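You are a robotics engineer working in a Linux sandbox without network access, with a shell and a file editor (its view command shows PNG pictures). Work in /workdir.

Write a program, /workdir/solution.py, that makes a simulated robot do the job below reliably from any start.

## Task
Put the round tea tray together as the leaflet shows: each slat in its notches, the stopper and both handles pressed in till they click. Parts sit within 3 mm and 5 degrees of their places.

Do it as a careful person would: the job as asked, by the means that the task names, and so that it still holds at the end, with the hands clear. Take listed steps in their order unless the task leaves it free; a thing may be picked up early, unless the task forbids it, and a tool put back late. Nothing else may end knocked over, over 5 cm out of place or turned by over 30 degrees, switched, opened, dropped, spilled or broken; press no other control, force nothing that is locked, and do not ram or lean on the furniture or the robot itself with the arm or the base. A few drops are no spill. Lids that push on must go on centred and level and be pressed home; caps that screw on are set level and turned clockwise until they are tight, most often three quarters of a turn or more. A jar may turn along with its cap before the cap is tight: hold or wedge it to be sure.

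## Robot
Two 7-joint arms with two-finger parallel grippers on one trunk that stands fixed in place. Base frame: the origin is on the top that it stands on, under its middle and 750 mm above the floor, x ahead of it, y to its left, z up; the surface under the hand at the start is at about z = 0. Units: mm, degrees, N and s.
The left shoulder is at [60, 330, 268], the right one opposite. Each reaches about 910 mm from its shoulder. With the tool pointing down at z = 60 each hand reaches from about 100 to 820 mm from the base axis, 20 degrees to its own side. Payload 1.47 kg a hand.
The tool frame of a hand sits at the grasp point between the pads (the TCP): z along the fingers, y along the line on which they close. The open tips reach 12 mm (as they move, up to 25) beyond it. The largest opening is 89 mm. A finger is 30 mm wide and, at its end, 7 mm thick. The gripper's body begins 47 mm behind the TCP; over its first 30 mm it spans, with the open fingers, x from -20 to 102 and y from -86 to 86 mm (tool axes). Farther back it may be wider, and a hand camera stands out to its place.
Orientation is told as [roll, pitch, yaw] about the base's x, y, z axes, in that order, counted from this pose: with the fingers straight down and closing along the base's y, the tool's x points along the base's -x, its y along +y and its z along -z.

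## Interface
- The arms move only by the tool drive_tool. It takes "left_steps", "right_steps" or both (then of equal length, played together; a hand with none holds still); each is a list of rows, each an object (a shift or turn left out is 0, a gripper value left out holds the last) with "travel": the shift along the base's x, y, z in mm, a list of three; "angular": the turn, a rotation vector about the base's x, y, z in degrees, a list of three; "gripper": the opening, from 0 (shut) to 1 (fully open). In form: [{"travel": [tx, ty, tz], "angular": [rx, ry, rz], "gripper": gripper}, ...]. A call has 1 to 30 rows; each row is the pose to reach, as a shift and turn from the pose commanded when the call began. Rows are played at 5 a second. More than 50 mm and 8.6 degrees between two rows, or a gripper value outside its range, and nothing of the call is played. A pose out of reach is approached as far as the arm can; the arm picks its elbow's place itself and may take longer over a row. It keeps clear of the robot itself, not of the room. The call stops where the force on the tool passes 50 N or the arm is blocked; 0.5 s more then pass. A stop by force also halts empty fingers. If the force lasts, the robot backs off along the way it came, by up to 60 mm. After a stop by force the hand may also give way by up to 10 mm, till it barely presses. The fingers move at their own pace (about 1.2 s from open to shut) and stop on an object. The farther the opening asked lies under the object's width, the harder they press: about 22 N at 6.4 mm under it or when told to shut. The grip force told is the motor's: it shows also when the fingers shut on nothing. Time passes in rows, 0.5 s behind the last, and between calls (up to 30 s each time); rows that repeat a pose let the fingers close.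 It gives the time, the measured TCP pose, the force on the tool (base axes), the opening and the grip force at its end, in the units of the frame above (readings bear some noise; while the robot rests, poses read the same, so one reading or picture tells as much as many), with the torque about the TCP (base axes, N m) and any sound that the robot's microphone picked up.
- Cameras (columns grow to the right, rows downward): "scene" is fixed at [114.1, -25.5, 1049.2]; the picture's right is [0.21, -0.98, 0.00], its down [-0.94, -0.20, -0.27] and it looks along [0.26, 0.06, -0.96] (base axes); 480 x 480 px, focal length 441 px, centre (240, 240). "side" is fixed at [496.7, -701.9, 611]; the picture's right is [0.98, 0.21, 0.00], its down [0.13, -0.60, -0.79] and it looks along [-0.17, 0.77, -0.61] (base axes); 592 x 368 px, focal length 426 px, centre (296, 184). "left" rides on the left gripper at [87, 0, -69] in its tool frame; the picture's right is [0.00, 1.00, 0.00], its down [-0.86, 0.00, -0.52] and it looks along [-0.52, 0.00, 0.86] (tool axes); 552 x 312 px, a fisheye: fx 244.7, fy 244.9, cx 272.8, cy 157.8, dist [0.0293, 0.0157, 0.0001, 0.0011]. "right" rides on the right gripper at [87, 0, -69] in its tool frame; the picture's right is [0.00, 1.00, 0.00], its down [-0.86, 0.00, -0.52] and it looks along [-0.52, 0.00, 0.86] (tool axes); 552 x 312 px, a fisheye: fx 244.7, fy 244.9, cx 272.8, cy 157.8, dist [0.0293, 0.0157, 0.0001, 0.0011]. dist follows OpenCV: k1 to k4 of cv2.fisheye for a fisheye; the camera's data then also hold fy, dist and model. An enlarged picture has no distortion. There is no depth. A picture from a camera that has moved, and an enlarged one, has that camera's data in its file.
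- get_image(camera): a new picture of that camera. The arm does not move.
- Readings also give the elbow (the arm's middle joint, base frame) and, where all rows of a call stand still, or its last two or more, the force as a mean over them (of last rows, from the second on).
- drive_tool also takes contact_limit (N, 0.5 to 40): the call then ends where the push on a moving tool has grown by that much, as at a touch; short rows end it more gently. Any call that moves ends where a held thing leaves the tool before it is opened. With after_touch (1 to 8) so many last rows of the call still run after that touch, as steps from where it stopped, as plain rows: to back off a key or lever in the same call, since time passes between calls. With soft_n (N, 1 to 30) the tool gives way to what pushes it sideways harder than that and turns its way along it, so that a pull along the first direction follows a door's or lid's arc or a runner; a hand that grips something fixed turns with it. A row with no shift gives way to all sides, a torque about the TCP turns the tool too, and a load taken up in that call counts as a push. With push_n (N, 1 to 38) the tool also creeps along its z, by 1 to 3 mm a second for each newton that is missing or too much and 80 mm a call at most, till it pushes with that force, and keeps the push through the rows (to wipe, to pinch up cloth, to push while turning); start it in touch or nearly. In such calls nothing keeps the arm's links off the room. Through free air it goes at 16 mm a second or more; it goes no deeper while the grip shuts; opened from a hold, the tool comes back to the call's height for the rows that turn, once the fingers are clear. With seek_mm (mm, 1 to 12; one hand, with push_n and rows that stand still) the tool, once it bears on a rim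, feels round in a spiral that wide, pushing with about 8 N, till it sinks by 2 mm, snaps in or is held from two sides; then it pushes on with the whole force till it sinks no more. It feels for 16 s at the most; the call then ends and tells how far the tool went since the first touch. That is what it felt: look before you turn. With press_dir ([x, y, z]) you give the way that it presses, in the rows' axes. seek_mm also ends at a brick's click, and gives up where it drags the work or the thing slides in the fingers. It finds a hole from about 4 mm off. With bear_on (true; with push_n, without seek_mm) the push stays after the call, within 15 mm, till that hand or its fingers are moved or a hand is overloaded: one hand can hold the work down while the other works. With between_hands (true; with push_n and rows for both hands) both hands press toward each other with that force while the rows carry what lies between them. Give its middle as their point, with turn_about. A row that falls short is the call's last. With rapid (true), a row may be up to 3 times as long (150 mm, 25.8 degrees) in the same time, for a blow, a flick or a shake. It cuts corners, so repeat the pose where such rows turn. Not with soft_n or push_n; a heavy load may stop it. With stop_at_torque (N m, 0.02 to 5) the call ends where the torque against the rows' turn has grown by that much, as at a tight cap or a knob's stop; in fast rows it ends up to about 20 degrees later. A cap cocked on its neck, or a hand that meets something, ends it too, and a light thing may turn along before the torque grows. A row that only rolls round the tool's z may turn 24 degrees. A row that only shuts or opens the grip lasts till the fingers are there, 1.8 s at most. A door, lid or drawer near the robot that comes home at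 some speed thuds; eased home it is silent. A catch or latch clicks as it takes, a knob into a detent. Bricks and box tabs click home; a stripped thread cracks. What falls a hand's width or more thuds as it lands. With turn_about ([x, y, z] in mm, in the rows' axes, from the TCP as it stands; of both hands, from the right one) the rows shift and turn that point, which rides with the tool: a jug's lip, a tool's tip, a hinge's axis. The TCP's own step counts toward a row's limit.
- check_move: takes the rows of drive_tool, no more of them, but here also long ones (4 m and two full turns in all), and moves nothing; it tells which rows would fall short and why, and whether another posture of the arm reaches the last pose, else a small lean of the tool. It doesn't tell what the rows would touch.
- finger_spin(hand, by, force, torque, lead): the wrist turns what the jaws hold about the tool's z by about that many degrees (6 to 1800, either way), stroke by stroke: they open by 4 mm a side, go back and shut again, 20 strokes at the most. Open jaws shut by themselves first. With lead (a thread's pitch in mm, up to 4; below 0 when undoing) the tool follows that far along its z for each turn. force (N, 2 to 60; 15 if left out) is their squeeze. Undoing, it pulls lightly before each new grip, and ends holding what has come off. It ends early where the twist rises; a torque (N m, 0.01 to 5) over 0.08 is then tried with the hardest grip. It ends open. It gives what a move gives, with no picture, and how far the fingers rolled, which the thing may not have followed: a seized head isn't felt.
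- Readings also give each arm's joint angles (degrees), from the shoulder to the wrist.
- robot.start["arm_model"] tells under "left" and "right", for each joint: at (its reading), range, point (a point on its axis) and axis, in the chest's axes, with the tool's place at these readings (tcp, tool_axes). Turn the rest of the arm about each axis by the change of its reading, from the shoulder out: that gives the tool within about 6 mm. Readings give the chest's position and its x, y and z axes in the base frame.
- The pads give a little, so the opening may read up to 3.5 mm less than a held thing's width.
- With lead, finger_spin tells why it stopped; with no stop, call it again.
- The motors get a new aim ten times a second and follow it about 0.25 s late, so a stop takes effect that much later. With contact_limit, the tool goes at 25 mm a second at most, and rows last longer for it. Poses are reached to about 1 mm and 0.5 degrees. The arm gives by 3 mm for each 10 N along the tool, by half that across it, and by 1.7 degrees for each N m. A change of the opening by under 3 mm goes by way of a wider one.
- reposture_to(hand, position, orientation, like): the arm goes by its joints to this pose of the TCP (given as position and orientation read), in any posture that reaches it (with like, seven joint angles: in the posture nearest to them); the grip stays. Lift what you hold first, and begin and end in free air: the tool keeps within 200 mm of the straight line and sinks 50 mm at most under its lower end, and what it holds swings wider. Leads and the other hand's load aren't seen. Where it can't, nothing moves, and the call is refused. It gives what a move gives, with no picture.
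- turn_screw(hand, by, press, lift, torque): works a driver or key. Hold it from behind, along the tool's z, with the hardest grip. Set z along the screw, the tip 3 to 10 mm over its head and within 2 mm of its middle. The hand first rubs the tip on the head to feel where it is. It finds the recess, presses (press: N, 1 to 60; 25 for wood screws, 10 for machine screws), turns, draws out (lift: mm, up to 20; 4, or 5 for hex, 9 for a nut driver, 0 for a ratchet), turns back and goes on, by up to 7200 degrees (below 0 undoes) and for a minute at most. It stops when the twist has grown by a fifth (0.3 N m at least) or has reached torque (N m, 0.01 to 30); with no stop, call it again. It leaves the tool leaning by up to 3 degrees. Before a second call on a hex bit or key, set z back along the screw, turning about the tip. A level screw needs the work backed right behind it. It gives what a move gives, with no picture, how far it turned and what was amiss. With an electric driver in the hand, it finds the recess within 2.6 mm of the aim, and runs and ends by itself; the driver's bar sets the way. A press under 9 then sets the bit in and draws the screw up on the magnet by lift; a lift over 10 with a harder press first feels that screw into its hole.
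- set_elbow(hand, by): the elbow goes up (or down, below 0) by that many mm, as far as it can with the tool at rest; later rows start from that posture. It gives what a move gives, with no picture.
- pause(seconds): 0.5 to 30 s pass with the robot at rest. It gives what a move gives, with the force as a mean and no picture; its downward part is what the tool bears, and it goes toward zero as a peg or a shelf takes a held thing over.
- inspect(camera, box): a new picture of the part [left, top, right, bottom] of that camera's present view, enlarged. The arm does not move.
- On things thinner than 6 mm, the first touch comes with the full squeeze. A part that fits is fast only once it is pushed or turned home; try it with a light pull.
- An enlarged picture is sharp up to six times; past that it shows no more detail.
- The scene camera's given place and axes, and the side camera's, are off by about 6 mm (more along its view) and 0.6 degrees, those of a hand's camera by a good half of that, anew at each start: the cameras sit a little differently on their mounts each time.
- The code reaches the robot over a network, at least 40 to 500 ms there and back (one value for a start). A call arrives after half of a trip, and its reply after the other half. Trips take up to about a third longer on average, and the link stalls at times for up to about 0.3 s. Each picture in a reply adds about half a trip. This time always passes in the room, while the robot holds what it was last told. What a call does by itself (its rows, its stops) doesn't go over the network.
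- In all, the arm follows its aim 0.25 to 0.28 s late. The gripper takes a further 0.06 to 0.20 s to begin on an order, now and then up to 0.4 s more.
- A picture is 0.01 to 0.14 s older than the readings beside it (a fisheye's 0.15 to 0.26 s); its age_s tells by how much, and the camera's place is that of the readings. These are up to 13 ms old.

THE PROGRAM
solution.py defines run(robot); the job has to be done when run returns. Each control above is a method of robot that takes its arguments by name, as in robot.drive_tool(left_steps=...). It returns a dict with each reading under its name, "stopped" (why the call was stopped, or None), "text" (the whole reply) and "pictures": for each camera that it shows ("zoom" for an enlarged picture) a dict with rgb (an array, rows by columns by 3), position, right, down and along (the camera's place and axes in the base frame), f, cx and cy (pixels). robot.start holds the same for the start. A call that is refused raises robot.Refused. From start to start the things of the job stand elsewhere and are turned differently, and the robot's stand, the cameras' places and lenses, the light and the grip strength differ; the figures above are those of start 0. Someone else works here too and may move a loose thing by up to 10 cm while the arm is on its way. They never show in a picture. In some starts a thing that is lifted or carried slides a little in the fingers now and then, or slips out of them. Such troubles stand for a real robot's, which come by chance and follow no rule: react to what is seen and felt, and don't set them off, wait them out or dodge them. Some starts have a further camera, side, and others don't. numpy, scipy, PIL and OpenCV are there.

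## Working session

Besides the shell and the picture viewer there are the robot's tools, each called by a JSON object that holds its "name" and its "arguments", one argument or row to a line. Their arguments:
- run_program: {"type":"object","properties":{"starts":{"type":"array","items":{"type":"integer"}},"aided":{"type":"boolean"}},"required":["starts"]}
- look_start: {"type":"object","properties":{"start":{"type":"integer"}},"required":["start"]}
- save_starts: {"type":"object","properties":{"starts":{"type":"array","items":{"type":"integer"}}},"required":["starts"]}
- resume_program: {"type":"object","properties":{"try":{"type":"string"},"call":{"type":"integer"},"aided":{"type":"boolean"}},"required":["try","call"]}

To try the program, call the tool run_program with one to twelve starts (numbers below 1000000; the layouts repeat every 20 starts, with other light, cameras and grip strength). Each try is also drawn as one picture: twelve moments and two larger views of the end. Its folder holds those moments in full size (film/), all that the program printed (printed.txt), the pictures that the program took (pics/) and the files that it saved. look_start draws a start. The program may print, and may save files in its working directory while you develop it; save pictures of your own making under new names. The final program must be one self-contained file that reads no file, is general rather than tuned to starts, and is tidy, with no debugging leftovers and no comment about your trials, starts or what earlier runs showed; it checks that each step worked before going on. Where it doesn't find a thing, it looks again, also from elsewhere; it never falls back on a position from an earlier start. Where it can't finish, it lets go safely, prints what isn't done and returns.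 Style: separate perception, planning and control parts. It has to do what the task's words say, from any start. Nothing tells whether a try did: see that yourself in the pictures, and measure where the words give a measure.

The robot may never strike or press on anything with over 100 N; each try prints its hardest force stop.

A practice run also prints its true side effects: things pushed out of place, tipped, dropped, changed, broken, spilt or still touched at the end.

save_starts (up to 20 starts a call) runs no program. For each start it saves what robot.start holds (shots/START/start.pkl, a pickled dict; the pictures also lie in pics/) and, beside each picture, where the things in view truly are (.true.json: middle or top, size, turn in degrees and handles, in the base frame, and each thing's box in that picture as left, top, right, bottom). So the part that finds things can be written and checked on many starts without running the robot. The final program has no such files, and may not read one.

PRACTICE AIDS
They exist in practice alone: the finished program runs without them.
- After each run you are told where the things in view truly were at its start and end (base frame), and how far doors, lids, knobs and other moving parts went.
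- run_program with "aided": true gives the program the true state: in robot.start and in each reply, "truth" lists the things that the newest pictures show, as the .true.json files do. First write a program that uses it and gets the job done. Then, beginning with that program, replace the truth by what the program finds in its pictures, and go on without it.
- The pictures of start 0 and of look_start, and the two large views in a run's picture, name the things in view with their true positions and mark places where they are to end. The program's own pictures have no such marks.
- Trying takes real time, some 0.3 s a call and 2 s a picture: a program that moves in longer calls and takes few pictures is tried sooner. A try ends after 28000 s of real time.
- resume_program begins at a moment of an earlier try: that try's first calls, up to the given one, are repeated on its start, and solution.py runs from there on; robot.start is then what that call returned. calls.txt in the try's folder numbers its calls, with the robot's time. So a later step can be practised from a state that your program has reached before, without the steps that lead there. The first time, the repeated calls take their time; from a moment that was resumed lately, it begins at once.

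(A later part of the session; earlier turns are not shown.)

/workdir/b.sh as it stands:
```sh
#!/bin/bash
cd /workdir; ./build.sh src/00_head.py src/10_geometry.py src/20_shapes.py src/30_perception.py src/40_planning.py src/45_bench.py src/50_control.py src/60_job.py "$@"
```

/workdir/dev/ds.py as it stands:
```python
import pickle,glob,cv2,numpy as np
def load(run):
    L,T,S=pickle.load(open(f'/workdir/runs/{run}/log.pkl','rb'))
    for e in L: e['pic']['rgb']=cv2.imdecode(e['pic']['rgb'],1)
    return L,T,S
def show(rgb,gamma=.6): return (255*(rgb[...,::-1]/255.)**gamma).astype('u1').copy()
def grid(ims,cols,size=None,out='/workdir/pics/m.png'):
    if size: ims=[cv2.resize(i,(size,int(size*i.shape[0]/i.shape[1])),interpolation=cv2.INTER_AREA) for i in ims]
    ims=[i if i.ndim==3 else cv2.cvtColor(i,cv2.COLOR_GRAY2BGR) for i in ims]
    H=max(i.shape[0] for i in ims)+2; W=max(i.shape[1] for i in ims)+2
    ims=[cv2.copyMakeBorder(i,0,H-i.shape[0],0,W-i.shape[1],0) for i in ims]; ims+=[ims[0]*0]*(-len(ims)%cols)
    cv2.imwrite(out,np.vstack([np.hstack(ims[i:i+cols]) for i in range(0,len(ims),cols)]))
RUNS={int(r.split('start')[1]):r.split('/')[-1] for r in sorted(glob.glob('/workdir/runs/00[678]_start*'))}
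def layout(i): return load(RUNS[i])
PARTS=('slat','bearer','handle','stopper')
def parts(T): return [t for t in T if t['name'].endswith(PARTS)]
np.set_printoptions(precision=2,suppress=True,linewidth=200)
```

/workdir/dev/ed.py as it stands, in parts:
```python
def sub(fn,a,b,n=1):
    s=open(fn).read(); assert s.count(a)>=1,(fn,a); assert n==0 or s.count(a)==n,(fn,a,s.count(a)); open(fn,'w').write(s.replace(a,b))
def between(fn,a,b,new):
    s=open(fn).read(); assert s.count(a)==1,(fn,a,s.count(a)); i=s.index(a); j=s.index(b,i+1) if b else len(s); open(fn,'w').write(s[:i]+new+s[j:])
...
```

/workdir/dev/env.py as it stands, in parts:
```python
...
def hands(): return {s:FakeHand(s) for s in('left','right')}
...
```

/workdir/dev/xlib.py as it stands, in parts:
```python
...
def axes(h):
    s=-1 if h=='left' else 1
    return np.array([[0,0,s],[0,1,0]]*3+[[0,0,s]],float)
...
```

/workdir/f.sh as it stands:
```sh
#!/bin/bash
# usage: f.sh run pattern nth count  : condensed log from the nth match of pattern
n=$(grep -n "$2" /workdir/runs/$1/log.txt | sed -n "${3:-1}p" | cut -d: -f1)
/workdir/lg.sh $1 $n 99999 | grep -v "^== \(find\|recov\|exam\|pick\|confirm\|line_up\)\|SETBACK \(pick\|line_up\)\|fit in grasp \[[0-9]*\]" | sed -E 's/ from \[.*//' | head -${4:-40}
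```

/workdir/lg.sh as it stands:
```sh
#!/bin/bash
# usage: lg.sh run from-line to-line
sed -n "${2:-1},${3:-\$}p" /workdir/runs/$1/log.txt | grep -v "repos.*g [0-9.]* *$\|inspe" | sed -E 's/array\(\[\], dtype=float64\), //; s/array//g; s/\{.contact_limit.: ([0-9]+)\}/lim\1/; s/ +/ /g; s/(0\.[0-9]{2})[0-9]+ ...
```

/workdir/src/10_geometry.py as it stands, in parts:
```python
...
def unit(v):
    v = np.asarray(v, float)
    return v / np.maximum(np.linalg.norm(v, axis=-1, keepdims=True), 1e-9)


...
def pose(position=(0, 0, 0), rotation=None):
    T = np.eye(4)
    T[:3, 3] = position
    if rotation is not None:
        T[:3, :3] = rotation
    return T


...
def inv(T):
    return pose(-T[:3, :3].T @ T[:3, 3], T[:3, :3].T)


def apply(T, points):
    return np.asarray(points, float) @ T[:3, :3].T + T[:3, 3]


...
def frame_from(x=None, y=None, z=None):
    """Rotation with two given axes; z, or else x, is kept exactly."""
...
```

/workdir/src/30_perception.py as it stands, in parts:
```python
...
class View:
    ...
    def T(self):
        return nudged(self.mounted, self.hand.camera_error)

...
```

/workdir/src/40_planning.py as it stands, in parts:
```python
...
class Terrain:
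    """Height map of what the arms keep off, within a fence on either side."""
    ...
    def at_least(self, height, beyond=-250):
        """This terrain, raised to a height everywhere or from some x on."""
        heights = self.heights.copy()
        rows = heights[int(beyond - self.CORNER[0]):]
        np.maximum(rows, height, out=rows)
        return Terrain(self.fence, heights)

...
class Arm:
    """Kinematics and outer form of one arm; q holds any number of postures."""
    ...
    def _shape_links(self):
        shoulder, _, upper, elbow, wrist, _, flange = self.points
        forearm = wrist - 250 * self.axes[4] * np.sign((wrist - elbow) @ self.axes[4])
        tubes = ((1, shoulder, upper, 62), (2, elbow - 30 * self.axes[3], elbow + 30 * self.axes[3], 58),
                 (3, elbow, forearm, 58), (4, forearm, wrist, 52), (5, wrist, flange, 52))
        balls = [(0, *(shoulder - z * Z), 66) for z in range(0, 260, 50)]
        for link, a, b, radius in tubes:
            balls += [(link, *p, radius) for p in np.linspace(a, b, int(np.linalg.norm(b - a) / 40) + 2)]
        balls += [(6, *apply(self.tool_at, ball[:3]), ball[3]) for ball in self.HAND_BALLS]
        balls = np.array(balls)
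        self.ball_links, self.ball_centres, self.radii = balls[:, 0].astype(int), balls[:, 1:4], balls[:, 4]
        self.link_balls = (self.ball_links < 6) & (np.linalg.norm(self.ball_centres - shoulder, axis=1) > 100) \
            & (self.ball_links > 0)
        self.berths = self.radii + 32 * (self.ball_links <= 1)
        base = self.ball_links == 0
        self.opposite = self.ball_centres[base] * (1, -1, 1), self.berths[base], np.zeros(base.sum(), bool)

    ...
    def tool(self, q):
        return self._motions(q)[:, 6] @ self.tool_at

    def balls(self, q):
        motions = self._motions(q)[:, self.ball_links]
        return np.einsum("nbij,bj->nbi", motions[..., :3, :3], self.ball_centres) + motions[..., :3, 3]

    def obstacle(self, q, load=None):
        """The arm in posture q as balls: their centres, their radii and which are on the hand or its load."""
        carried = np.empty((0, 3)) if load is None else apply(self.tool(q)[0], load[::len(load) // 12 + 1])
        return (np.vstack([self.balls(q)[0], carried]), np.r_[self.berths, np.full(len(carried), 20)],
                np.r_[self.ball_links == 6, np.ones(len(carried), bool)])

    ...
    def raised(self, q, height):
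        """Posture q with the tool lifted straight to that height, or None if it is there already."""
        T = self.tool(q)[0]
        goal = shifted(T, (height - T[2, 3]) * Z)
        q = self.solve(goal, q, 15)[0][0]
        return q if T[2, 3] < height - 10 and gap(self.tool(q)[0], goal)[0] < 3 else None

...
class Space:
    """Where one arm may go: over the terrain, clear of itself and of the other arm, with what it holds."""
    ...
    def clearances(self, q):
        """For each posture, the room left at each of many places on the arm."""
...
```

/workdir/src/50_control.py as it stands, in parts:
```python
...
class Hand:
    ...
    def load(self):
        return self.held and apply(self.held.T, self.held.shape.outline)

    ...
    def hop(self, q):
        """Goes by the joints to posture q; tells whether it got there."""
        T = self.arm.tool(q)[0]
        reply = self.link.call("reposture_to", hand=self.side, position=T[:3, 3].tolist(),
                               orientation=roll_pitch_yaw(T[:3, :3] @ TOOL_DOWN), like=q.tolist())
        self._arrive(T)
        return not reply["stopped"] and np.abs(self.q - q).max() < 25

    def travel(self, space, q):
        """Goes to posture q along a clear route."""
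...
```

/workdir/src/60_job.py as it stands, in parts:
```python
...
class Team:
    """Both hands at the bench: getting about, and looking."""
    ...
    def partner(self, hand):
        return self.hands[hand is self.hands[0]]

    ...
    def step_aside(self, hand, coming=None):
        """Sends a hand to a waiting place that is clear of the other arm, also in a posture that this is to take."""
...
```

View /tmp/a.png

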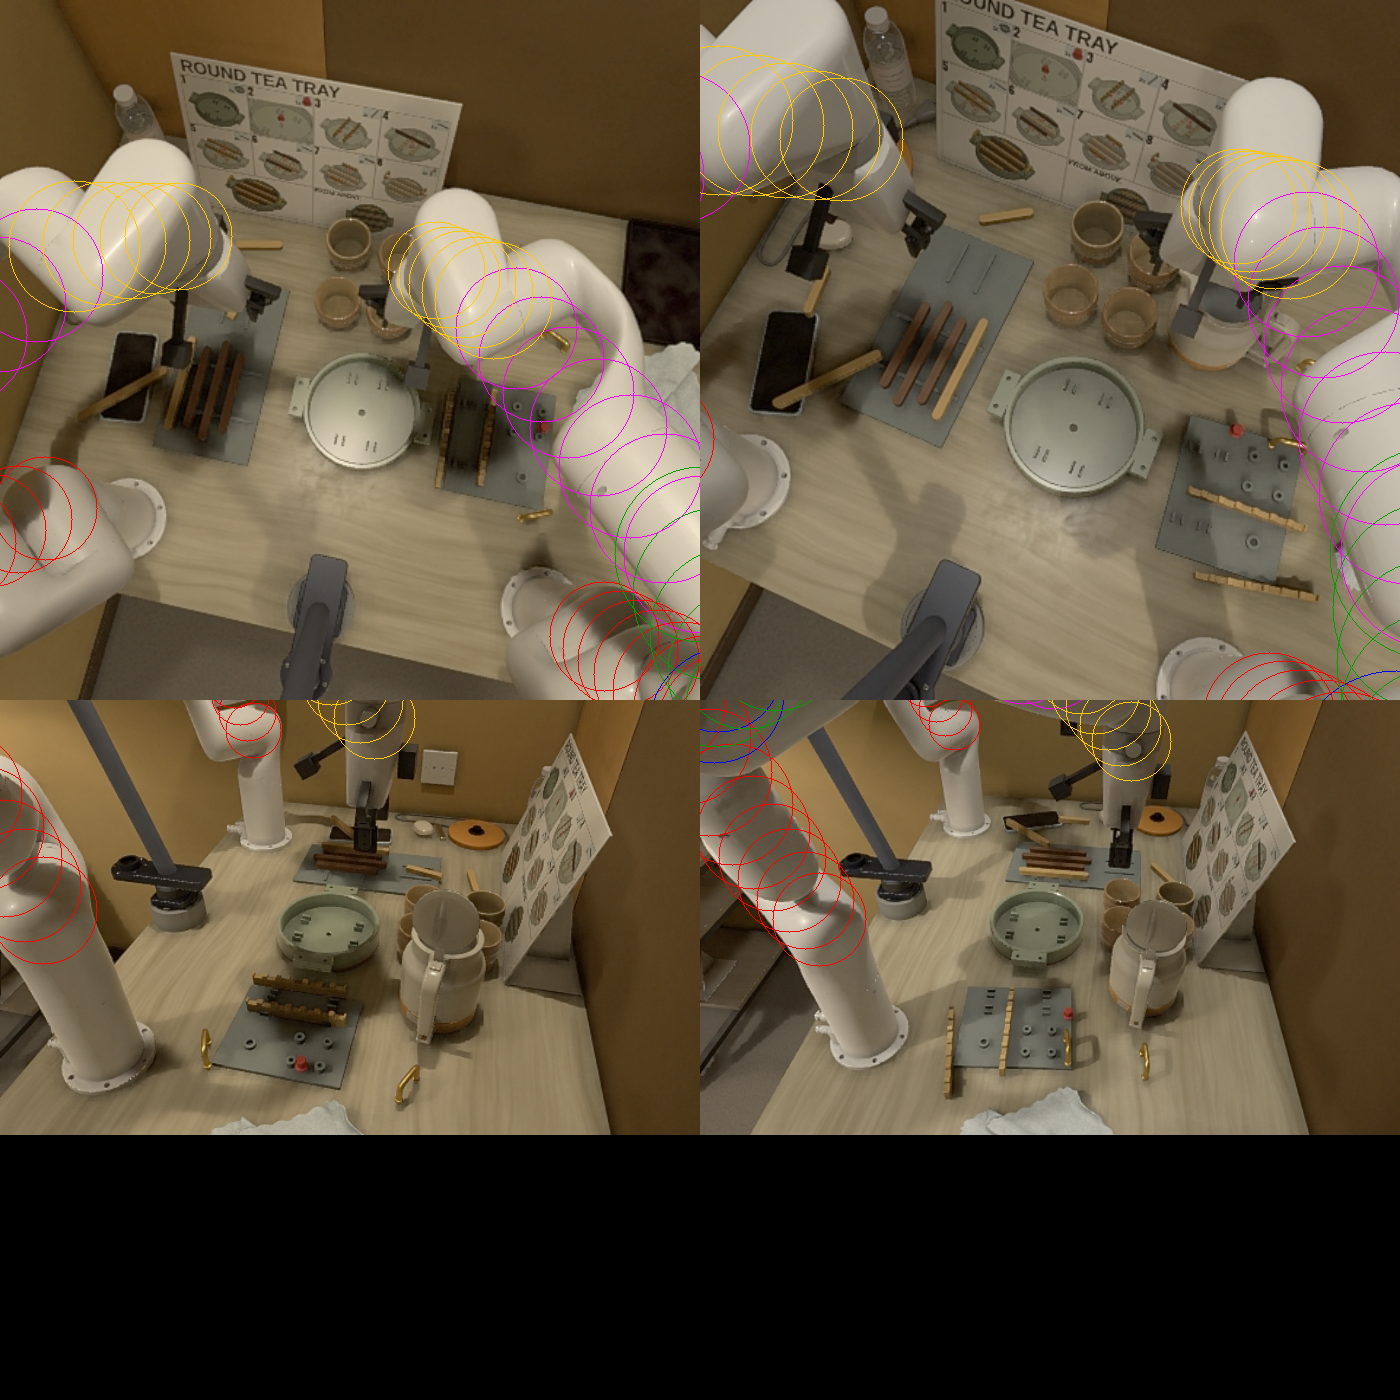

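```bash
cd /workdir && cat dev/x_base.py | head -20; cat build_x.sh; cat dev/ed.py; cat > /tmp/x.py <<'E'
import pickle
def run(robot):
    t=Team(robot); out=[]
    for hand in t.hands:
        q=hand.arm.raised(hand.q,335)
        if q is not None: hand.hop(q)
    for hand in t.hands[::-1]: t.step_aside(hand)
    for hand in t.hands:
        for q in ([70,25,0,100,0,75,0],[85,35,35,105,-20,75,0],[50,20,-35,105,20,80,0]):
            q=np.array(q,float); T=hand.arm.tool(q)[0]; print(hand.side,T[:3,3])
            if T[2,3]<150: continue
            sp=Space(hand.arm,Terrain((-700,470)).at_least(130),hand.opening,None,t.partner(hand).arm.obstacle(t.partner(hand).q))
            print(sp.clearances(q).min())
            if sp.clearances(q).min()<0: continue
            hand.travel(sp,q)
            for cam in('scene','side'):
                out.append((hand.side,hand.q,robot.get_image(camera=cam)['pictures'][cam]))
        t.step_aside(hand)
    pickle.dump(out,open('arm.pkl','wb'))
E
cd dev && python - <<'E'
from env import *
S=pickle.load(open(f'/workdir/shots/0/start.pkl','rb'))
for s in('right','left'):
    a=Arm(s,S); print(a.axes.round(2).tolist())
    for q in ([70,25,0,100,0,75,0],[85,35,35,105,-20,75,0],[50,20,-35,105,20,80,0],[80,20,0,95,0,75,0],[95,20,0,95,0,75,0],[60,15,40,95,0,75,0]):
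        q=np.array(q,float); print(s,a.tool(q)[0][:3,3].round(), a.balls(q)[0][a.ball_links==2].mean(0).round())
E
```

```text
def sh(x,h,o,tag):
    print(tag,o[h+'_position'],o[h+'_orientation'],'F',o[h+'_wrist_force'],'T',o[h+'_wrist_torque'],'op',o[h+'_opening'],(o['stopped'] or '')[:60],{a:b for a,b in o.items() if not a.startswith(('left','right','chest','stopped')) and a not in('pictures','text','truth','clock') and 'times; it' not in a})
def tools(robot,h='right'):
    x=X(robot)
    def d(tag,rows,**k):
        o=x.call('drive_tool',**{h+'_steps':rows},**k); sh(x,h,o,tag); return o
    def to(tag,p,n,hold=1,R=None,**k):
        rows=x.rows(h,p,R,None,45,8,n); return d(tag,rows+[rows[-1]]*hold,**k)
    def rel(tag,t=(0,0,0),a=(0,0,0),n=3,hold=4,**k):
        rows=[{'travel':(np.array(t)*min(i/n,1)).tolist(),'angular':(np.array(a)*min(i/n,1)).tolist()} for i in range(1,n+hold+1)]
        return d(tag,rows,**k)
    return x,d,to,rel
#!/bin/bash
cat /workdir/dev/xlib.py "$1" > /workdir/solution.py
def sub(fn,a,b,n=1):
    s=open(fn).read(); assert s.count(a)>=1,(fn,a); assert n==0 or s.count(a)==n,(fn,a,s.count(a)); open(fn,'w').write(s.replace(a,b))
def between(fn,a,b,new):
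    s=open(fn).read(); assert s.count(a)==1,(fn,a,s.count(a)); i=s.index(a); j=s.index(b,i+1) if b else len(s); open(fn,'w').write(s[:i]+new+s[j:])
H,G,S,P,L,B,C,J=['/workdir/src/'+x+'.py' for x in('00_head','10_geometry','20_shapes','30_perception','40_planning','45_bench','50_control','60_job')]
[[0.0, 0.0, 1.0], [-0.6, 0.8, 0.0], [-0.14, -0.11, 0.98], [-0.63, 0.77, -0.01], [0.73, 0.59, -0.35], [-0.63, 0.77, -0.0], [0.0, -0.0, -1.0]]
right [225. 124. 120.] [ 119. -169.  511.]
right [-121.   72.   53.] [  48. -125.  483.]
right [ 478. -144.  161.] [ 174. -242.  529.]
right [151. 187. 195.] [  86. -183.  525.]
right [ 14. 193. 195.] [  47. -181.  525.]
right [-22. 194. 272.] [  88. -214.  541.]
[[0.0, 0.0, -1.0], [0.63, 0.78, 0.0], [0.42, -0.34, -0.84], [0.52, 0.85, -0.09], [-0.85, 0.52, 0.11], [0.53, 0.85, 0.0], [-0.0, -0.0, 1.0]]
left [ 225. -124.  120.] [119. 169. 511.]
left [-121.  -72.   53.] [ 48. 125. 483.]
left [478. 144. 161.] [174. 242. 529.]
left [ 151. -187.  195.] [ 86. 183. 525.]
left [  14. -193.  195.] [ 47. 181. 525.]
left [ -22. -193.  272.] [ 88. 214. 540.]
```

```bash
cd /workdir && sed -i 's/for q in (\[70,25,0,100,0,75,0\].*/for q in ([65,20,0,92,0,72,0],[40,15,40,92,-10,75,0],[75,15,-35,92,10,78,0]):/' /tmp/x.py && ./b.sh && cat /tmp/x.py >> solution.py && cd dev && python - <<'E'
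from env import *
S=pickle.load(open(f'/workdir/shots/0/start.pkl','rb'))
a=Arm('right',S)
for q in ([65,20,0,92,0,72,0],[40,15,40,92,-10,75,0],[75,15,-35,92,10,78,0]):
    q=np.array(q,float); print(a.tool(q)[0][:3,3].round(), a.balls(q)[0][a.ball_links==2].mean(0).round())
E
```

```text
2183 solution.py
[295. 173. 217.] [ 123. -194.  525.]
[205. 196. 291.] [ 126. -230.  541.]
[435.  50. 280.] [ 120. -224.  540.]
```

{"name": "run_program", "arguments": {
  "starts": [0]
}}

```text
start 0: the program ran to its end; ended at 49 s after 30 calls; force stops 0; side effects: none; picture: runs/022_start0/film.png
truly, at the start (base frame, mm): longest dark slat middle [288.0, 245.0, 20.0], turned 0.0 degrees; long pale slat middle [251.0, 391.0, 17.0], turned 133.0 degrees; long pale slat middle [288.0, 303.0, 20.0], turned 0.0 degrees; short dark slat middle [289.0, 216.0, 20.0], turned 0.0 degrees; short dark slat middle [288.0, 274.0, 20.0], turned 0.0 degrees; short pale slat middle [454.0, 242.0, 15.0], turned -15.0 degrees; short pale slat middle [560.0, 239.0, 7.0], turned -78.0 degrees; notched bearer middle [287.0, -140.0, 12.0], turned -179.0 degrees; notched bearer middle [302.0, -206.0, 20.0], turned 0.0 degrees; brass handle middle [487.0, -295.0, 22.0], turned -26.0 degrees; brass handle middle [198.0, -299.0, 22.0], turned -156.0 degrees; red drain stopper middle [338.0, -294.0, 19.0], turned -90.0 degrees; kettle lid middle [506.0, -172.0, 207.0], turned to 80.0 degrees (shut 0.0, open 80.0); kettle lid button middle [502.0, -195.0, 148.0], slid to -0.0 (shut 0.0, open 3.0); stoneware cup middle [468.0, -13.0, 35.0], turned 111.0 degrees; electric kettle middle [511.0, -140.0, 74.0], turned -99.0 degrees
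truly, at the end (base frame, mm): longest dark slat middle [288.0, 245.0, 20.0], turned 0.0 degrees; long pale slat middle [251.0, 391.0, 17.0], turned 133.0 degrees; long pale slat middle [288.0, 303.0, 20.0], turned 0.0 degrees; short dark slat middle [289.0, 216.0, 20.0], turned 0.0 degrees; short dark slat middle [288.0, 274.0, 20.0], turned 0.0 degrees; short pale slat middle [454.0, 242.0, 15.0], turned -15.0 degrees; short pale slat middle [560.0, 239.0, 7.0], turned -78.0 degrees; notched bearer middle [287.0, -140.0, 12.0], turned -179.0 degrees; notched bearer middle [302.0, -206.0, 20.0], turned 0.0 degrees; brass handle middle [487.0, -295.0, 22.0], turned -26.0 degrees; brass handle middle [198.0, -299.0, 22.0], turned -156.0 degrees; red drain stopper middle [338.0, -294.0, 19.0], turned -90.0 degrees; kettle lid middle [506.0, -172.0, 207.0], turned to 80.0 degrees (shut 0.0, open 80.0); kettle lid button middle [502.0, -195.0, 148.0], slid to -0.0 (shut 0.0, open 3.0); mobile phone middle [283.0, 394.0, 5.0], turned -84.0 degrees; slat board middle [333.0, 245.0, 7.0], turned -90.0 degrees
truly, parts that move: kettle lid turns from 0 (shut) to 80 (open) degrees: 80 at the start, 80 to 80 on the way, 80 at the end; kettle lid button slides from 0 (shut) to 3 (open) mm: -0 at the start, -0 to -0 on the way, -0 at the end; earbud case lid turns from 0 (shut) to 100 (open) degrees: -0 at the start, -0 to -0 on the way, -0 at the end
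right [294.55213917 172.92645886 217.34725202]
27.067805497530017
right [205.3053031  196.3654569  290.81283226]
20.937093734184216
right [434.63671031  49.79250713 280.41164671]
136.97448704303957
left [ 294.49810115 -172.75351336  217.39922327]
27.264504180583742
left [ 205.26099739 -196.18786541  290.84840552]
21.190179181408823
left [434.5863105  -49.65140696 280.45955056]
98.40811116780759
```

```bash
cd /workdir/dev && python - <<'E'
from ed import *
between(L,"    def _shape_links(self):","        balls = [(0,",'''    def _shape_links(self):
        """Fills the links with balls. The upper arm bulges inward, and the forearm and the wrist outward."""
        shoulder, _, upper, elbow, wrist, _, flange = self.points
        _, lift, _, bend, along, nod, roll = self.axes * self.axes[0, 2]
        forearm, back = wrist - 200 * along, unit(flange - self.tool_at[:3, 3])
        tubes = ((1, shoulder, upper, 58), (1, shoulder + 72 * lift, (shoulder + upper) / 2 + 20 * lift, 50),
                 (2, elbow + 20 * bend, elbow - 68 * bend, 52), (3, elbow - 60 * bend, forearm, 52),
                 (4, forearm, wrist, 50), (4, wrist - 150 * along - 20 * nod, wrist - 70 * nod, 42),
                 (5, wrist, flange, 50), (5, flange, flange + 110 * back, 45))
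''')
E
cat > t_arm.py <<'E'
from env import *
ims=[]; S=pickle.load(open(f'/workdir/shots/0/start.pkl','rb'))
for s,q,p in pickle.load(open('/workdir/runs/022_start0/arm.pkl','rb'))[::2]:
    k=500/max(p['rgb'].shape[:2]); im=cv2.resize(p['rgb'][...,::-1],None,fx=k,fy=k); im=np.ascontiguousarray(np.clip(255*(im/255.)**.7,0,255).astype(np.uint8))
    C=pose(p['position'],frame_from(x=p['right'],z=p['along']))
    a=Arm(s,S); B=apply(inv(C),a.balls(q)[0])
    for b,r,l in zip(B,a.radii,a.ball_links):
        if 0<l<6 and b[2]>50: cv2.circle(im,tuple(int(k*v) for v in np.array([p['cx'],p['cy']])+p['f']*b[:2]/b[2]),int(k*p['f']*r/b[2]),[(0,0,255),(255,0,0),(0,160,0),(255,0,255),(0,200,255)][l-1],1)
    ims.append(im)
cv2.imwrite('/tmp/a.png',np.vstack([np.hstack(ims[k:k+3]) for k in range(0,len(ims),3)])); print(len(B))
E
python t_arm.py
```

```text
56
```

View /tmp/a.png

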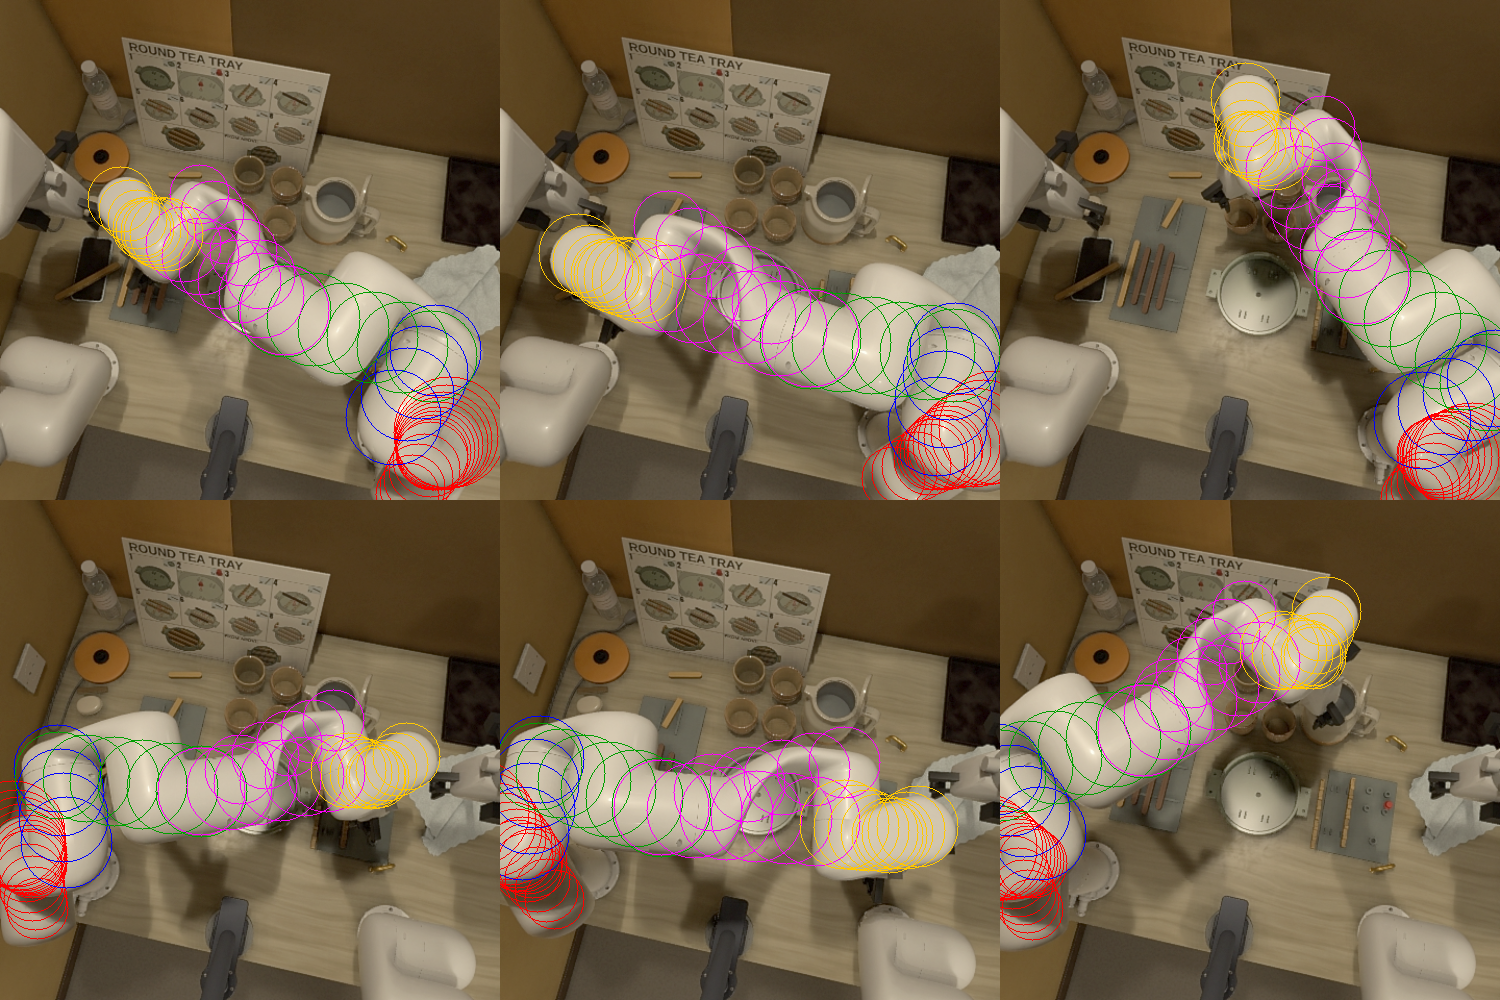

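```bash
cd /workdir/dev && python - <<'E'
from ed import *
between(L,"        forearm, back = wrist","        balls = [(0,",'''        knee, back = wrist - 255 * along, unit(flange - self.tool_at[:3, 3])
        tubes = ((1, shoulder, upper, 56), (1, shoulder + 70 * lift, (shoulder + upper) / 2 + 30 * lift, 52),
                 (2, elbow + 15 * bend, elbow - 68 * bend, 52), (3, elbow - 68 * bend, knee - 72 * bend, 52),
                 (3, knee - 72 * bend, knee, 52), (4, knee, wrist, 50),
                 (4, wrist - 90 * along - 45 * nod, wrist - 68 * nod, 42), (5, wrist, flange, 48),
                 (5, flange + 45 * back, flange + 110 * back, 45))
''')
sub(L,"np.linalg.norm(b - a) / 40) + 2","np.linalg.norm(b - a) / 48) + 2")
E
python t_arm.py; python - <<'E'
from env import *
S=pickle.load(open(f'/workdir/shots/9/start.pkl','rb')); a=Arm('left',S); q=np.array([22,-37,0,172,-7,59,-13.])
B=a.balls(q)[0]; k=(B[:,1]+a.radii).argmax(); print(B[k],a.radii[k],a.ball_links[k], (B[:,1]+a.radii).max())
for i in range(20):
    S=pickle.load(open(f'/workdir/shots/{i}/start.pkl','rb')); print(i,[int((np.abs(Arm(s,S).balls(np.array(S[s+'_joint angles']))[0][:,1])+a.radii).max()) for s in('left','right')],end='; ')
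E
```

```text
51
[-39.09 443.44 533.59] 52.0 2 495.4410044400238
0 [518, 432]; 1 [519, 455]; 2 [427, 395]; 3 [414, 410]; 4 [511, 431]; 5 [537, 395]; 6 [438, 396]; 7 [571, 395]; 8 [505, 396]; 9 [482, 454]; 10 [529, 421]; 11 [526, 413]; 12 [443, 588]; 13 [483, 415]; 14 [497, 429]; 15 [410, 428]; 16 [449, 427]; 17 [481, 401]; 18 [473, 502]; 19 [529, 410]; 
```

View /tmp/a.png

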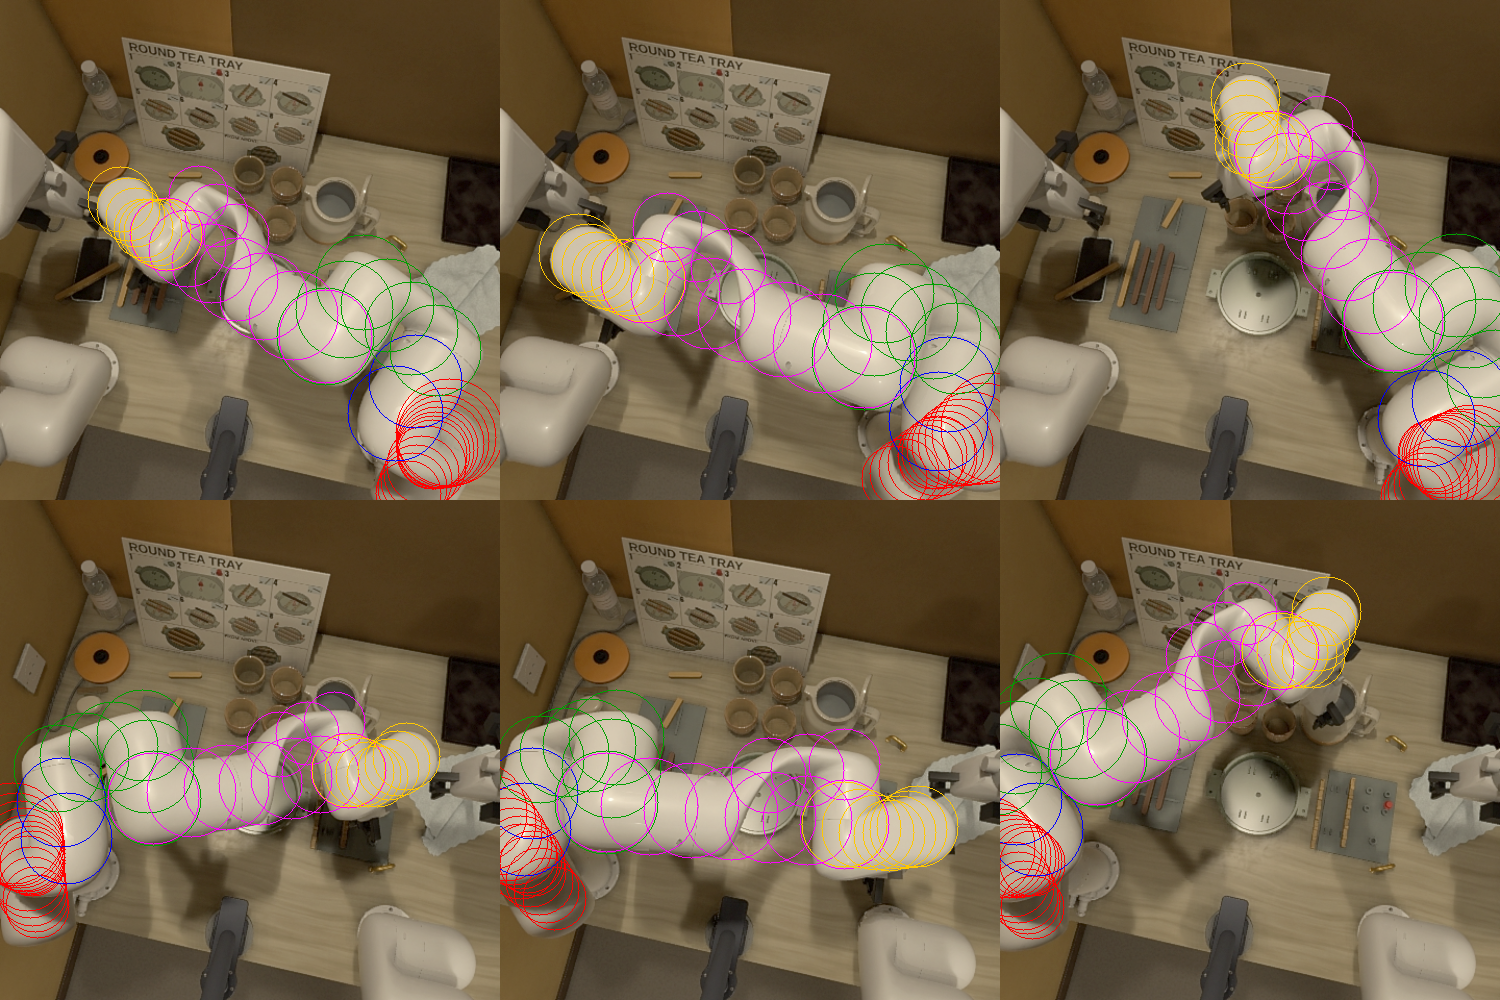

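```bash
cd /workdir && for r in runs/01[4-9]_* runs/02[01]_*; do [ -f $r/log.txt ] && n=$(grep -c "SETBACK.*Dropped" $r/log.txt) && echo $r $n; done; cat runs/021_start314/printed.txt | cut -c1-100; ./f.sh 021_start314 "== fill handle" 1 400 | grep -v "m_tub\|spot_parts\|check_held" | head -110 | cut -c1-170
```

```text
runs/021_start308 2
runs/021_start314 2
stopper: the fingers met something on the way down
bearer: it is caught on something
handle: the fingers met something on the way down
handle: it slipped out of the fingers
handle: it cannot be fitted from this grip
handle: the fingers met something on the way down
handle: it cannot be fitted from this grip
The tray is put together.
calls 710 real 2526 cpu 209
== fill handle[0. 106.1 55.3]
 m_part [439, 441] None
 m_part [443, 445] handle [199.5 -255.7 12.1] yaw -101.8 pitch -3.5 roll 91.6 s 0.72 l 246
 #446 r (2, 0.66) -> [219.1, -259.7, 108.0] F [0.3, 1.5, -0.1] o 58.6 
== grasp right T [193.5 -256. 35.3] yaw -10.6 pitch -18.3 roll -176.3 grip (50, 1.0, [0., 23.4, 5.1]) handle[199.5 -255.7 12.1]
 fit in grasp [443, 445, 448] handle [199.7 -255.6 12.3] yaw -102.0 pitch -3.8 roll 91.6 s 0.72 l 240
 #449 r (6, [-13.1, 5.6, -42.2]) lim5 -> [198.3, -257.2, 49.2] F [-0.4, -1.0, 0.6] o 58.6 
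 #450 r (11, [-4.2, 1.7, -13.3]) lim3 -> [195.1, -255.2, 38.1] F [-0.7, 0.6, 1.2] o 58.6 row 10 : TOUCH 
 #451 r (8, [-0.7, 0.3, -2.1]) -> [195.3, -255.9, 37.6] F [-0.9, 0.5, 5.0] T [0.18, -0.04, 0.05] o 59.3 
 SETBACK grasp Setback the fingers met something on the way down
 #452 r (2, 0.70) -> [195.4, -255.9, 37.8] F [1.1, 0.8, 0.8] o 62.1 
 #453 r (9, [17.8, -7.3, 56.8]) lim8 -> [211.5, -262.1, 93.3] F [0.1, 0.6, 0.0] o 62.1 
 #454 r (2, [0., 0., 1.]) lim8 -> [211.4, -262.0, 94.2] F [-0.2, 0.2, -0.6] o 62.1 
 m_part [456, 458] handle [199.1 -256.2 11.8] yaw -102.0 pitch -3.5 roll 91.5 s 0.70 l 243
 #459 l (2, 0.69) -> [309.6, 330.3, 338.2] F [-0.1, -0.3, 0.2] o 61.5 
== grasp left T [211.7 -260.3 33.4] yaw -11.4 pitch -8.5 roll -176.5 grip (53, 2.25, [0., 21.3, -13.7]) handle[199.1 -256.2 11.8]
 fit in grasp [456, 458, 464] handle [199.1 -255.9 11.2] yaw -102.1 pitch -3.4 roll 91.6 s 0.70 l 241
 #465 l (6, [-5.6, 4.1, -41.9]) lim5 -> [213.0, -260.4, 47.5] F [0.3, -0.9, -1.1] o 61.5 
 #466 l (11, [-1.9, 1.3, -13.8]) lim3 -> [211.8, -259.3, 33.5] F [-0.2, -0.4, -0.5] o 61.5 
 #467 l (2, 0.0) -> [212.8, -259.7, 35.6] F [1.2, 0.1, 3.8] o 51.4 
 #468 l (9, [0., 0., 58.7]) lim8 -> [211.6, -260.5, 43.8] F [-0.9, 0.1, 0.4] o 6.2 row 3 : the held thing left the tool 
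 TEXT left joints allow a turn about the tool's z of: [120.0, -120.0] | stopped in row 3 (left hand): the held thing left the tool; the commanded pose is now the measured
 SETBACK grasp Dropped it slipped out of the fingers
 #469 l (2, 0.11) -> [211.3, -260.2, 43.5] F [0.0, 0.0, -0.1] o 10.1 
 #470 l (9, [7.9, -5.4, 59.2]) lim8 -> [219.5, -265.0, 103.3] F [0.2, 0.2, -0.4] o 10.1 
 #471 l (2, [0., 0., 1.]) lim8 -> [219.4, -265.1, 105.4] F [0.5, 0.6, 0.0] o 10.1 
== survey
 m_part [490, 492] handle [274.1 -298.8 5.8] yaw 4.3 pitch 0.7 roll 89.9 s 0.67 l 252
 #493 r (2, 0.66) -> [273.8, -299.6, 104.6] F [0.1, -0.7, 1.4] o 58.7 
== grasp right T [274.3 -303.8 25.2] yaw 94.3 pitch -0.1 roll 179.3 grip (50, 0.0, [0., 19.4, 5.]) handle[274.1 -298.8 5.8]
 fit in grasp [490, 492, 495] handle [274.1 -299. 4.8] yaw 4.0 pitch 0.9 roll 90.2 s 0.65 l 250
 #496 r (6, [0.5, -0.2, -46.1]) lim5 -> [273.6, -303.3, 38.7] F [0.7, -0.3, 0.9] o 58.7 
 #497 r (11, [0.2, -0., -14.]) lim3 -> [274.9, -303.2, 25.5] F [-0.2, 0.6, -0.2] o 58.7 
 #498 r (2, 0.0) -> [274.9, -303.1, 25.7] F [-0.7, -0.4, -0.1] o 50.5 
 #499 r (10, [0., 0., 64.]) lim8 -> [274.1, -303.6, 90.3] F [0.1, -0.1, -0.2] o 50.5 
== pass_over right handle[0. 106.1 55.3]
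 #500 l (2, 0.19) -> [310.3, 330.0, 337.6] F [0.3, 0.2, -0.4] o 16.7 
 m_held [503, 504] handle [290.4 24.9 131.1] yaw -178.7 pitch 0.1 roll 48.5 s 0.64 l 188
 held [3.4 -0.3 19.4] yaw 89.1 pitch -1.1 roll -86.4 50
 #505 l (4, [-0.8, -21.3, -27.]) -> [283.9, 79.9, 180.2] F [-0.5, -0.1, -0.1] o 16.7 
 #506 l (5, [0.6, -27., -23.8]) lim4 -> [284.1, 52.9, 157.1] F [-0.4, 0.5, 0.1] o 16.7 
 #507 l (9, [0.2, -10.5, -9.3]) lim3 -> [285.2, 42.8, 146.8] F [0.3, 0.0, -0.8] o 16.7 
 #508 l (2, 0.0) -> [284.9, 43.3, 147.1] F [2.0, -1.0, -0.4] o 7.7 
 #509 r (2, 0.66) -> [290.3, 13.5, 147.4] F [0.6, -0.2, -0.9] o 59.7 
 #510 r (6, [-0., -17.7, 17.7]) lim6 -> [290.5, -4.8, 164.9] F [-0.1, -0.4, 0.4] o 59.7 
 #511 r (4, [-0., -35.4, 35.4]) -> [290.4, -40.8, 199.7] F [0.4, -0.4, -0.1] o 59.7 
 m_held [514] handle [253.3 154.9 91.6] yaw 179.4 pitch -1.4 roll 0.3 s 0.75 l 95
 m_held [514, 517, 519] handle [251.1 154.7 85.8] yaw -179.8 pitch 0.4 roll 0.3 s 0.69 l 73
 held [4.5 0.2 25.1] yaw 179.7 pitch -0.5 roll -179.8 8
== insert left handle[0. 106.1 55.3] [247.1 155.2 80.1] yaw -0.4 pitch 0.5 roll -179.8
 #520 l (2, [0.4, 0., 0.7]) -> [247.5, 155.7, 111.4] F [-0.5, -0.6, 0.9] o 7.7 
 #521 l (5, [0., 0., -18.6]) lim4 -> [246.4, 155.2, 93.3] F [0.1, 0.5, 0.1] o 7.7 
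 #522 l (18, [0., 0., -16.]) lim6 -> [246.8, 155.6, 80.1] F [0.3, 1.3, 1.0] o 7.7 row 17 : TOUCH 
 #523 l (11, [0., 0., -9.8]) lim8 -> [246.9, 155.5, 80.1] F [-0.2, 0.5, 0.3] o 7.7 row 2 : TOUCH 
 #524 l (11, [0., 0., -9.8]) lim8 -> [246.8, 155.6, 80.0] F [-1.2, -0.2, 1.3] o 7.7 row 3 : TOUCH {'heard': 'snap'}
 #525 l (2, 0.18) -> [247.5, 154.7, 79.7] F [-0.4, -0.6, 0.0] o 16.8 
 #526 l (6, [-0.2, -0.1, 25.]) lim6 -> [247.1, 155.0, 105.6] F [0.2, -0.2, -0.4] o 16.8 
 #527 l (3, [0., 0., 35.]) -> [246.3, 155.0, 139.2] F [-0.2, -0.4, -0.4] o 16.8 
== fill handle[0. -106.1 55.3]
 m_part [534, 536] handle [195. -257.5 11.1] yaw -99.0 pitch -10.6 roll 83.9 s 0.68 l 248
 #537 r (2, 0.69) -> [220.2, -264.5, 111.3] F [-1.2, 0.3, 0.3] o 64.5 
== grasp right T [210.2 -263.6 30.5] yaw 174.1 pitch 15.8 roll 168.9 grip (53, 2.25, [0., 21.3, -13.7]) handle[195. -257.5 11.1]
 fit in grasp [534, 536, 540] handle [196.2 -258. 12.] yaw -99.3 pitch -11.3 roll 83.3 s 0.64 l 250
 #541 r (7, [-12.1, 11.2, -49.7]) lim5 -> [214.4, -266.4, 44.5] F [0.3, 0.0, -0.1] o 61.6 
 #542 r (11, [-3.5, 3.1, -13.2]) lim3 -> [211.4, -264.0, 31.7] F [0.0, 0.0, -0.3] o 61.6 
 #543 r (2, 0.0) -> [211.5, -264.0, 31.8] F [0.3, -0.5, 0.2] o 51.5 
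 #544 r (9, [0., 0., 63.6]) lim8 -> [211.8, -263.2, 94.9] F [0.2, -0.5, -0.9] o 51.5 
== pass_over right handle[0. -106.1 55.3]
 #545 l (2, 0.19) -> [310.1, 329.8, 338.2] F [-0.3, 0.2, -0.2] o 16.8 
 REFUSED reposture_to reposture_to was refused: it found no way there; nothing moved right [290. -0. 170.] [45. -21. 0. 159. 88. 33. -120.] [0.0, -45.1, 0.1, 135.9, 0.0, 
 #546 l (2, 0.19) -> [310.1, 329.8, 338.2] F [0.3, -0.3, 0.1] o 16.8 
 REFUSED reposture_to reposture_to was refused: it found no way there; nothing moved right [290. -0. 170.] [45. -21. 0. 159. 88. 33. -120.] [0.0, -45.1, 0.1, 135.9, 0.0, 
 #547 l (2, 0.19) -> [310.1, 329.8, 338.2] F [0.0, -0.2, 0.0] o 16.8 
 REFUSED reposture_to reposture_to was refused: it found no way there; nothing moved right [290. -0. 170.] [45. -21. 0. 159. 88. 33. -120.] [0.0, -45.1, 0.1, 135.9, 0.0, 
 #548 l (2, 0.19) -> [310.1, 329.8, 338.2] F [-0.4, 0.2, -0.2] o 16.8 
 REFUSED reposture_to reposture_to was refused: it found no way there; nothing moved right [290. -0. 170.] [45. -21. 0. 159. 88. 33. -120.] [0.0, -45.1, 0.1, 135.9, 0.0, 
 SETBACK pass_over Misheld it cannot be fitted from this grip
== put_down right
 #552 r (9, [0., -0., -39.]) lim3 -> [376.5, -205.0, 52.6] F [-0.5, 0.3, 0.1] o 51.5 
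 #553 r (24, [0., 0., -33.]) lim3 -> [377.2, -205.5, 32.9] F [-0.3, 0.8, 0.0] o 51.5 row 16 : TOUCH 
 #554 r (2, 0.67) -> [377.2, -205.5, 32.8] F [0.8, 0.3, 0.3] o 60.3 
 #555 r (6, [0., -4.3, 24.6]) lim6 -> [378.2, -209.7, 57.5] F [-1.3, 0.1, 0.2] o 60.3 
 #556 r (4, [0., 0., 50.]) -> [377.4, -211.2, 107.7] F [0.2, -0.3, 0.3] o 60.3 
 REFUSED reposture_to reposture_to was refused: it found no way there; nothing moved right [346. -205. 102.] [-12. -38. 50. 171. 61. 27. -41.] [0.0, -45.1, 0.1, 135.9, 0.
 m_part [560, 563] handle [377.4 -193. 5.2] yaw -179.4 pitch 0.4 roll 92.5 s 0.66 l 251
 #564 r (2, 0.66) -> [373.5, -225.7, 102.3] F [0.9, 0.3, 0.3] o 65.5 
== grasp right T [377.5 -186.9 28.3] yaw 90.5 pitch 17.5 roll -179.6 grip (50, 1.0, [0., 23.4, 5.1]) handle[377.4 -193. 5.2]
 fit in grasp [560, 563, 566] handle [377.2 -193.1 4.7] yaw -179.7 pitch 1.0 roll 90.8 s 0.66 l 251
 #567 r (6, [-0.6, 14.8, -46.6]) lim5 -> [376.6, -190.8, 41.9] F [-0.8, -0.5, 0.7] o 59.1 
 #568 r (11, [-0.1, 4.2, -13.3]) lim3 -> [377.9, -188.1, 32.4] F [-0.2, -0.2, 0.4] o 59.1 row 10 : TOUCH 
 #569 r (8, [-0., 0.7, -2.1]) -> [378.3, -188.0, 32.1] F [-0.7, -0.1, 5.9] T [-0.07, 0.21, 0.01] o 59.4 
 SETBACK grasp Setback the fingers met something on the way down
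 #570 r (2, 0.70) -> [378.0, -188.1, 32.0] F [-0.4, 0.2, -0.1] o 63.3 
 #571 r (9, [0.6, -18.1, 57.2]) lim8 -> [376.8, -205.1, 88.2] F [1.2, 0.1, 0.0] o 63.3 
 #572 r (2, [0., 0., 1.]) lim8 -> [376.9, -204.8, 89.1] F [-0.1, -0.6, 0.0] o 63.3 
 REFUSED reposture_to reposture_to was refused: it found no way there; nothing moved right [346. -207. 96.] [-11. -35. 50. 171. 62. 25. -41.] [0.0, -45.1, 0.1, 135.9, 0.0
 m_part [576, 579] handle [376.9 -192.7 5.2] yaw -179.5 pitch 0.7 roll 92.4 s 0.65 l 252
 #580 r (2, 0.19) -> [373.2, -227.3, 96.0] F [-0.4, 0.6, 0.5] o 17.1 
== grasp right T [370.8 -174.2 30.3] yaw 2.6 pitch 39.3 roll 176.8 grip (8, 7.0, [6.3, 25.8, 17.5]) handle[376.9 -192.7 5.2]
 fit in grasp [576, 579, 583] handle [377.3 -192.6 5.6] yaw -179.6 pitch 0.2 roll 92.2 s 0.64 l 253
 #584 r (8, [43.4, -1.7, -52.1]) lim5 -> [362.1, -174.0, 41.9] F [-0.4, -0.9, 0.2] o 17.1 
 #585 r (11, [8.9, -0.4, -10.8]) lim3 -> [370.7, -174.7, 30.2] F [-0.3, 0.7, 0.3] o 17.1 
 #586 r (2, 0.0) -> [370.8, -174.6, 30.2] F [-0.1, 0.2, -0.3] o 7.8 
 #587 r (9, [0., 0., 64.]) lim8 -> [370.9, -175.0, 93.9] F [-0.4, -0.9, -0.2] o 7.8 
== pass_over right handle[0. -106.1 55.3]
 SETBACK pass_over Misheld it cannot be fitted from this grip
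== put_down right
 #590 r (9, [0., -0., -39.]) lim3 -> [384.5, -259.0, 56.4] F [0.1, 0.3, -1.4] o 7.8 
 #591 r (24, [0., 0., -33.]) lim3 -> [384.3, -257.6, 30.4] F [0.6, 0.7, -0.1] o 7.8 row 20 : TOUCH 
 #592 r (2, 0.18) -> [384.4, -257.6, 30.4] F [-0.5, -0.2, -0.7] o 16.7 
```

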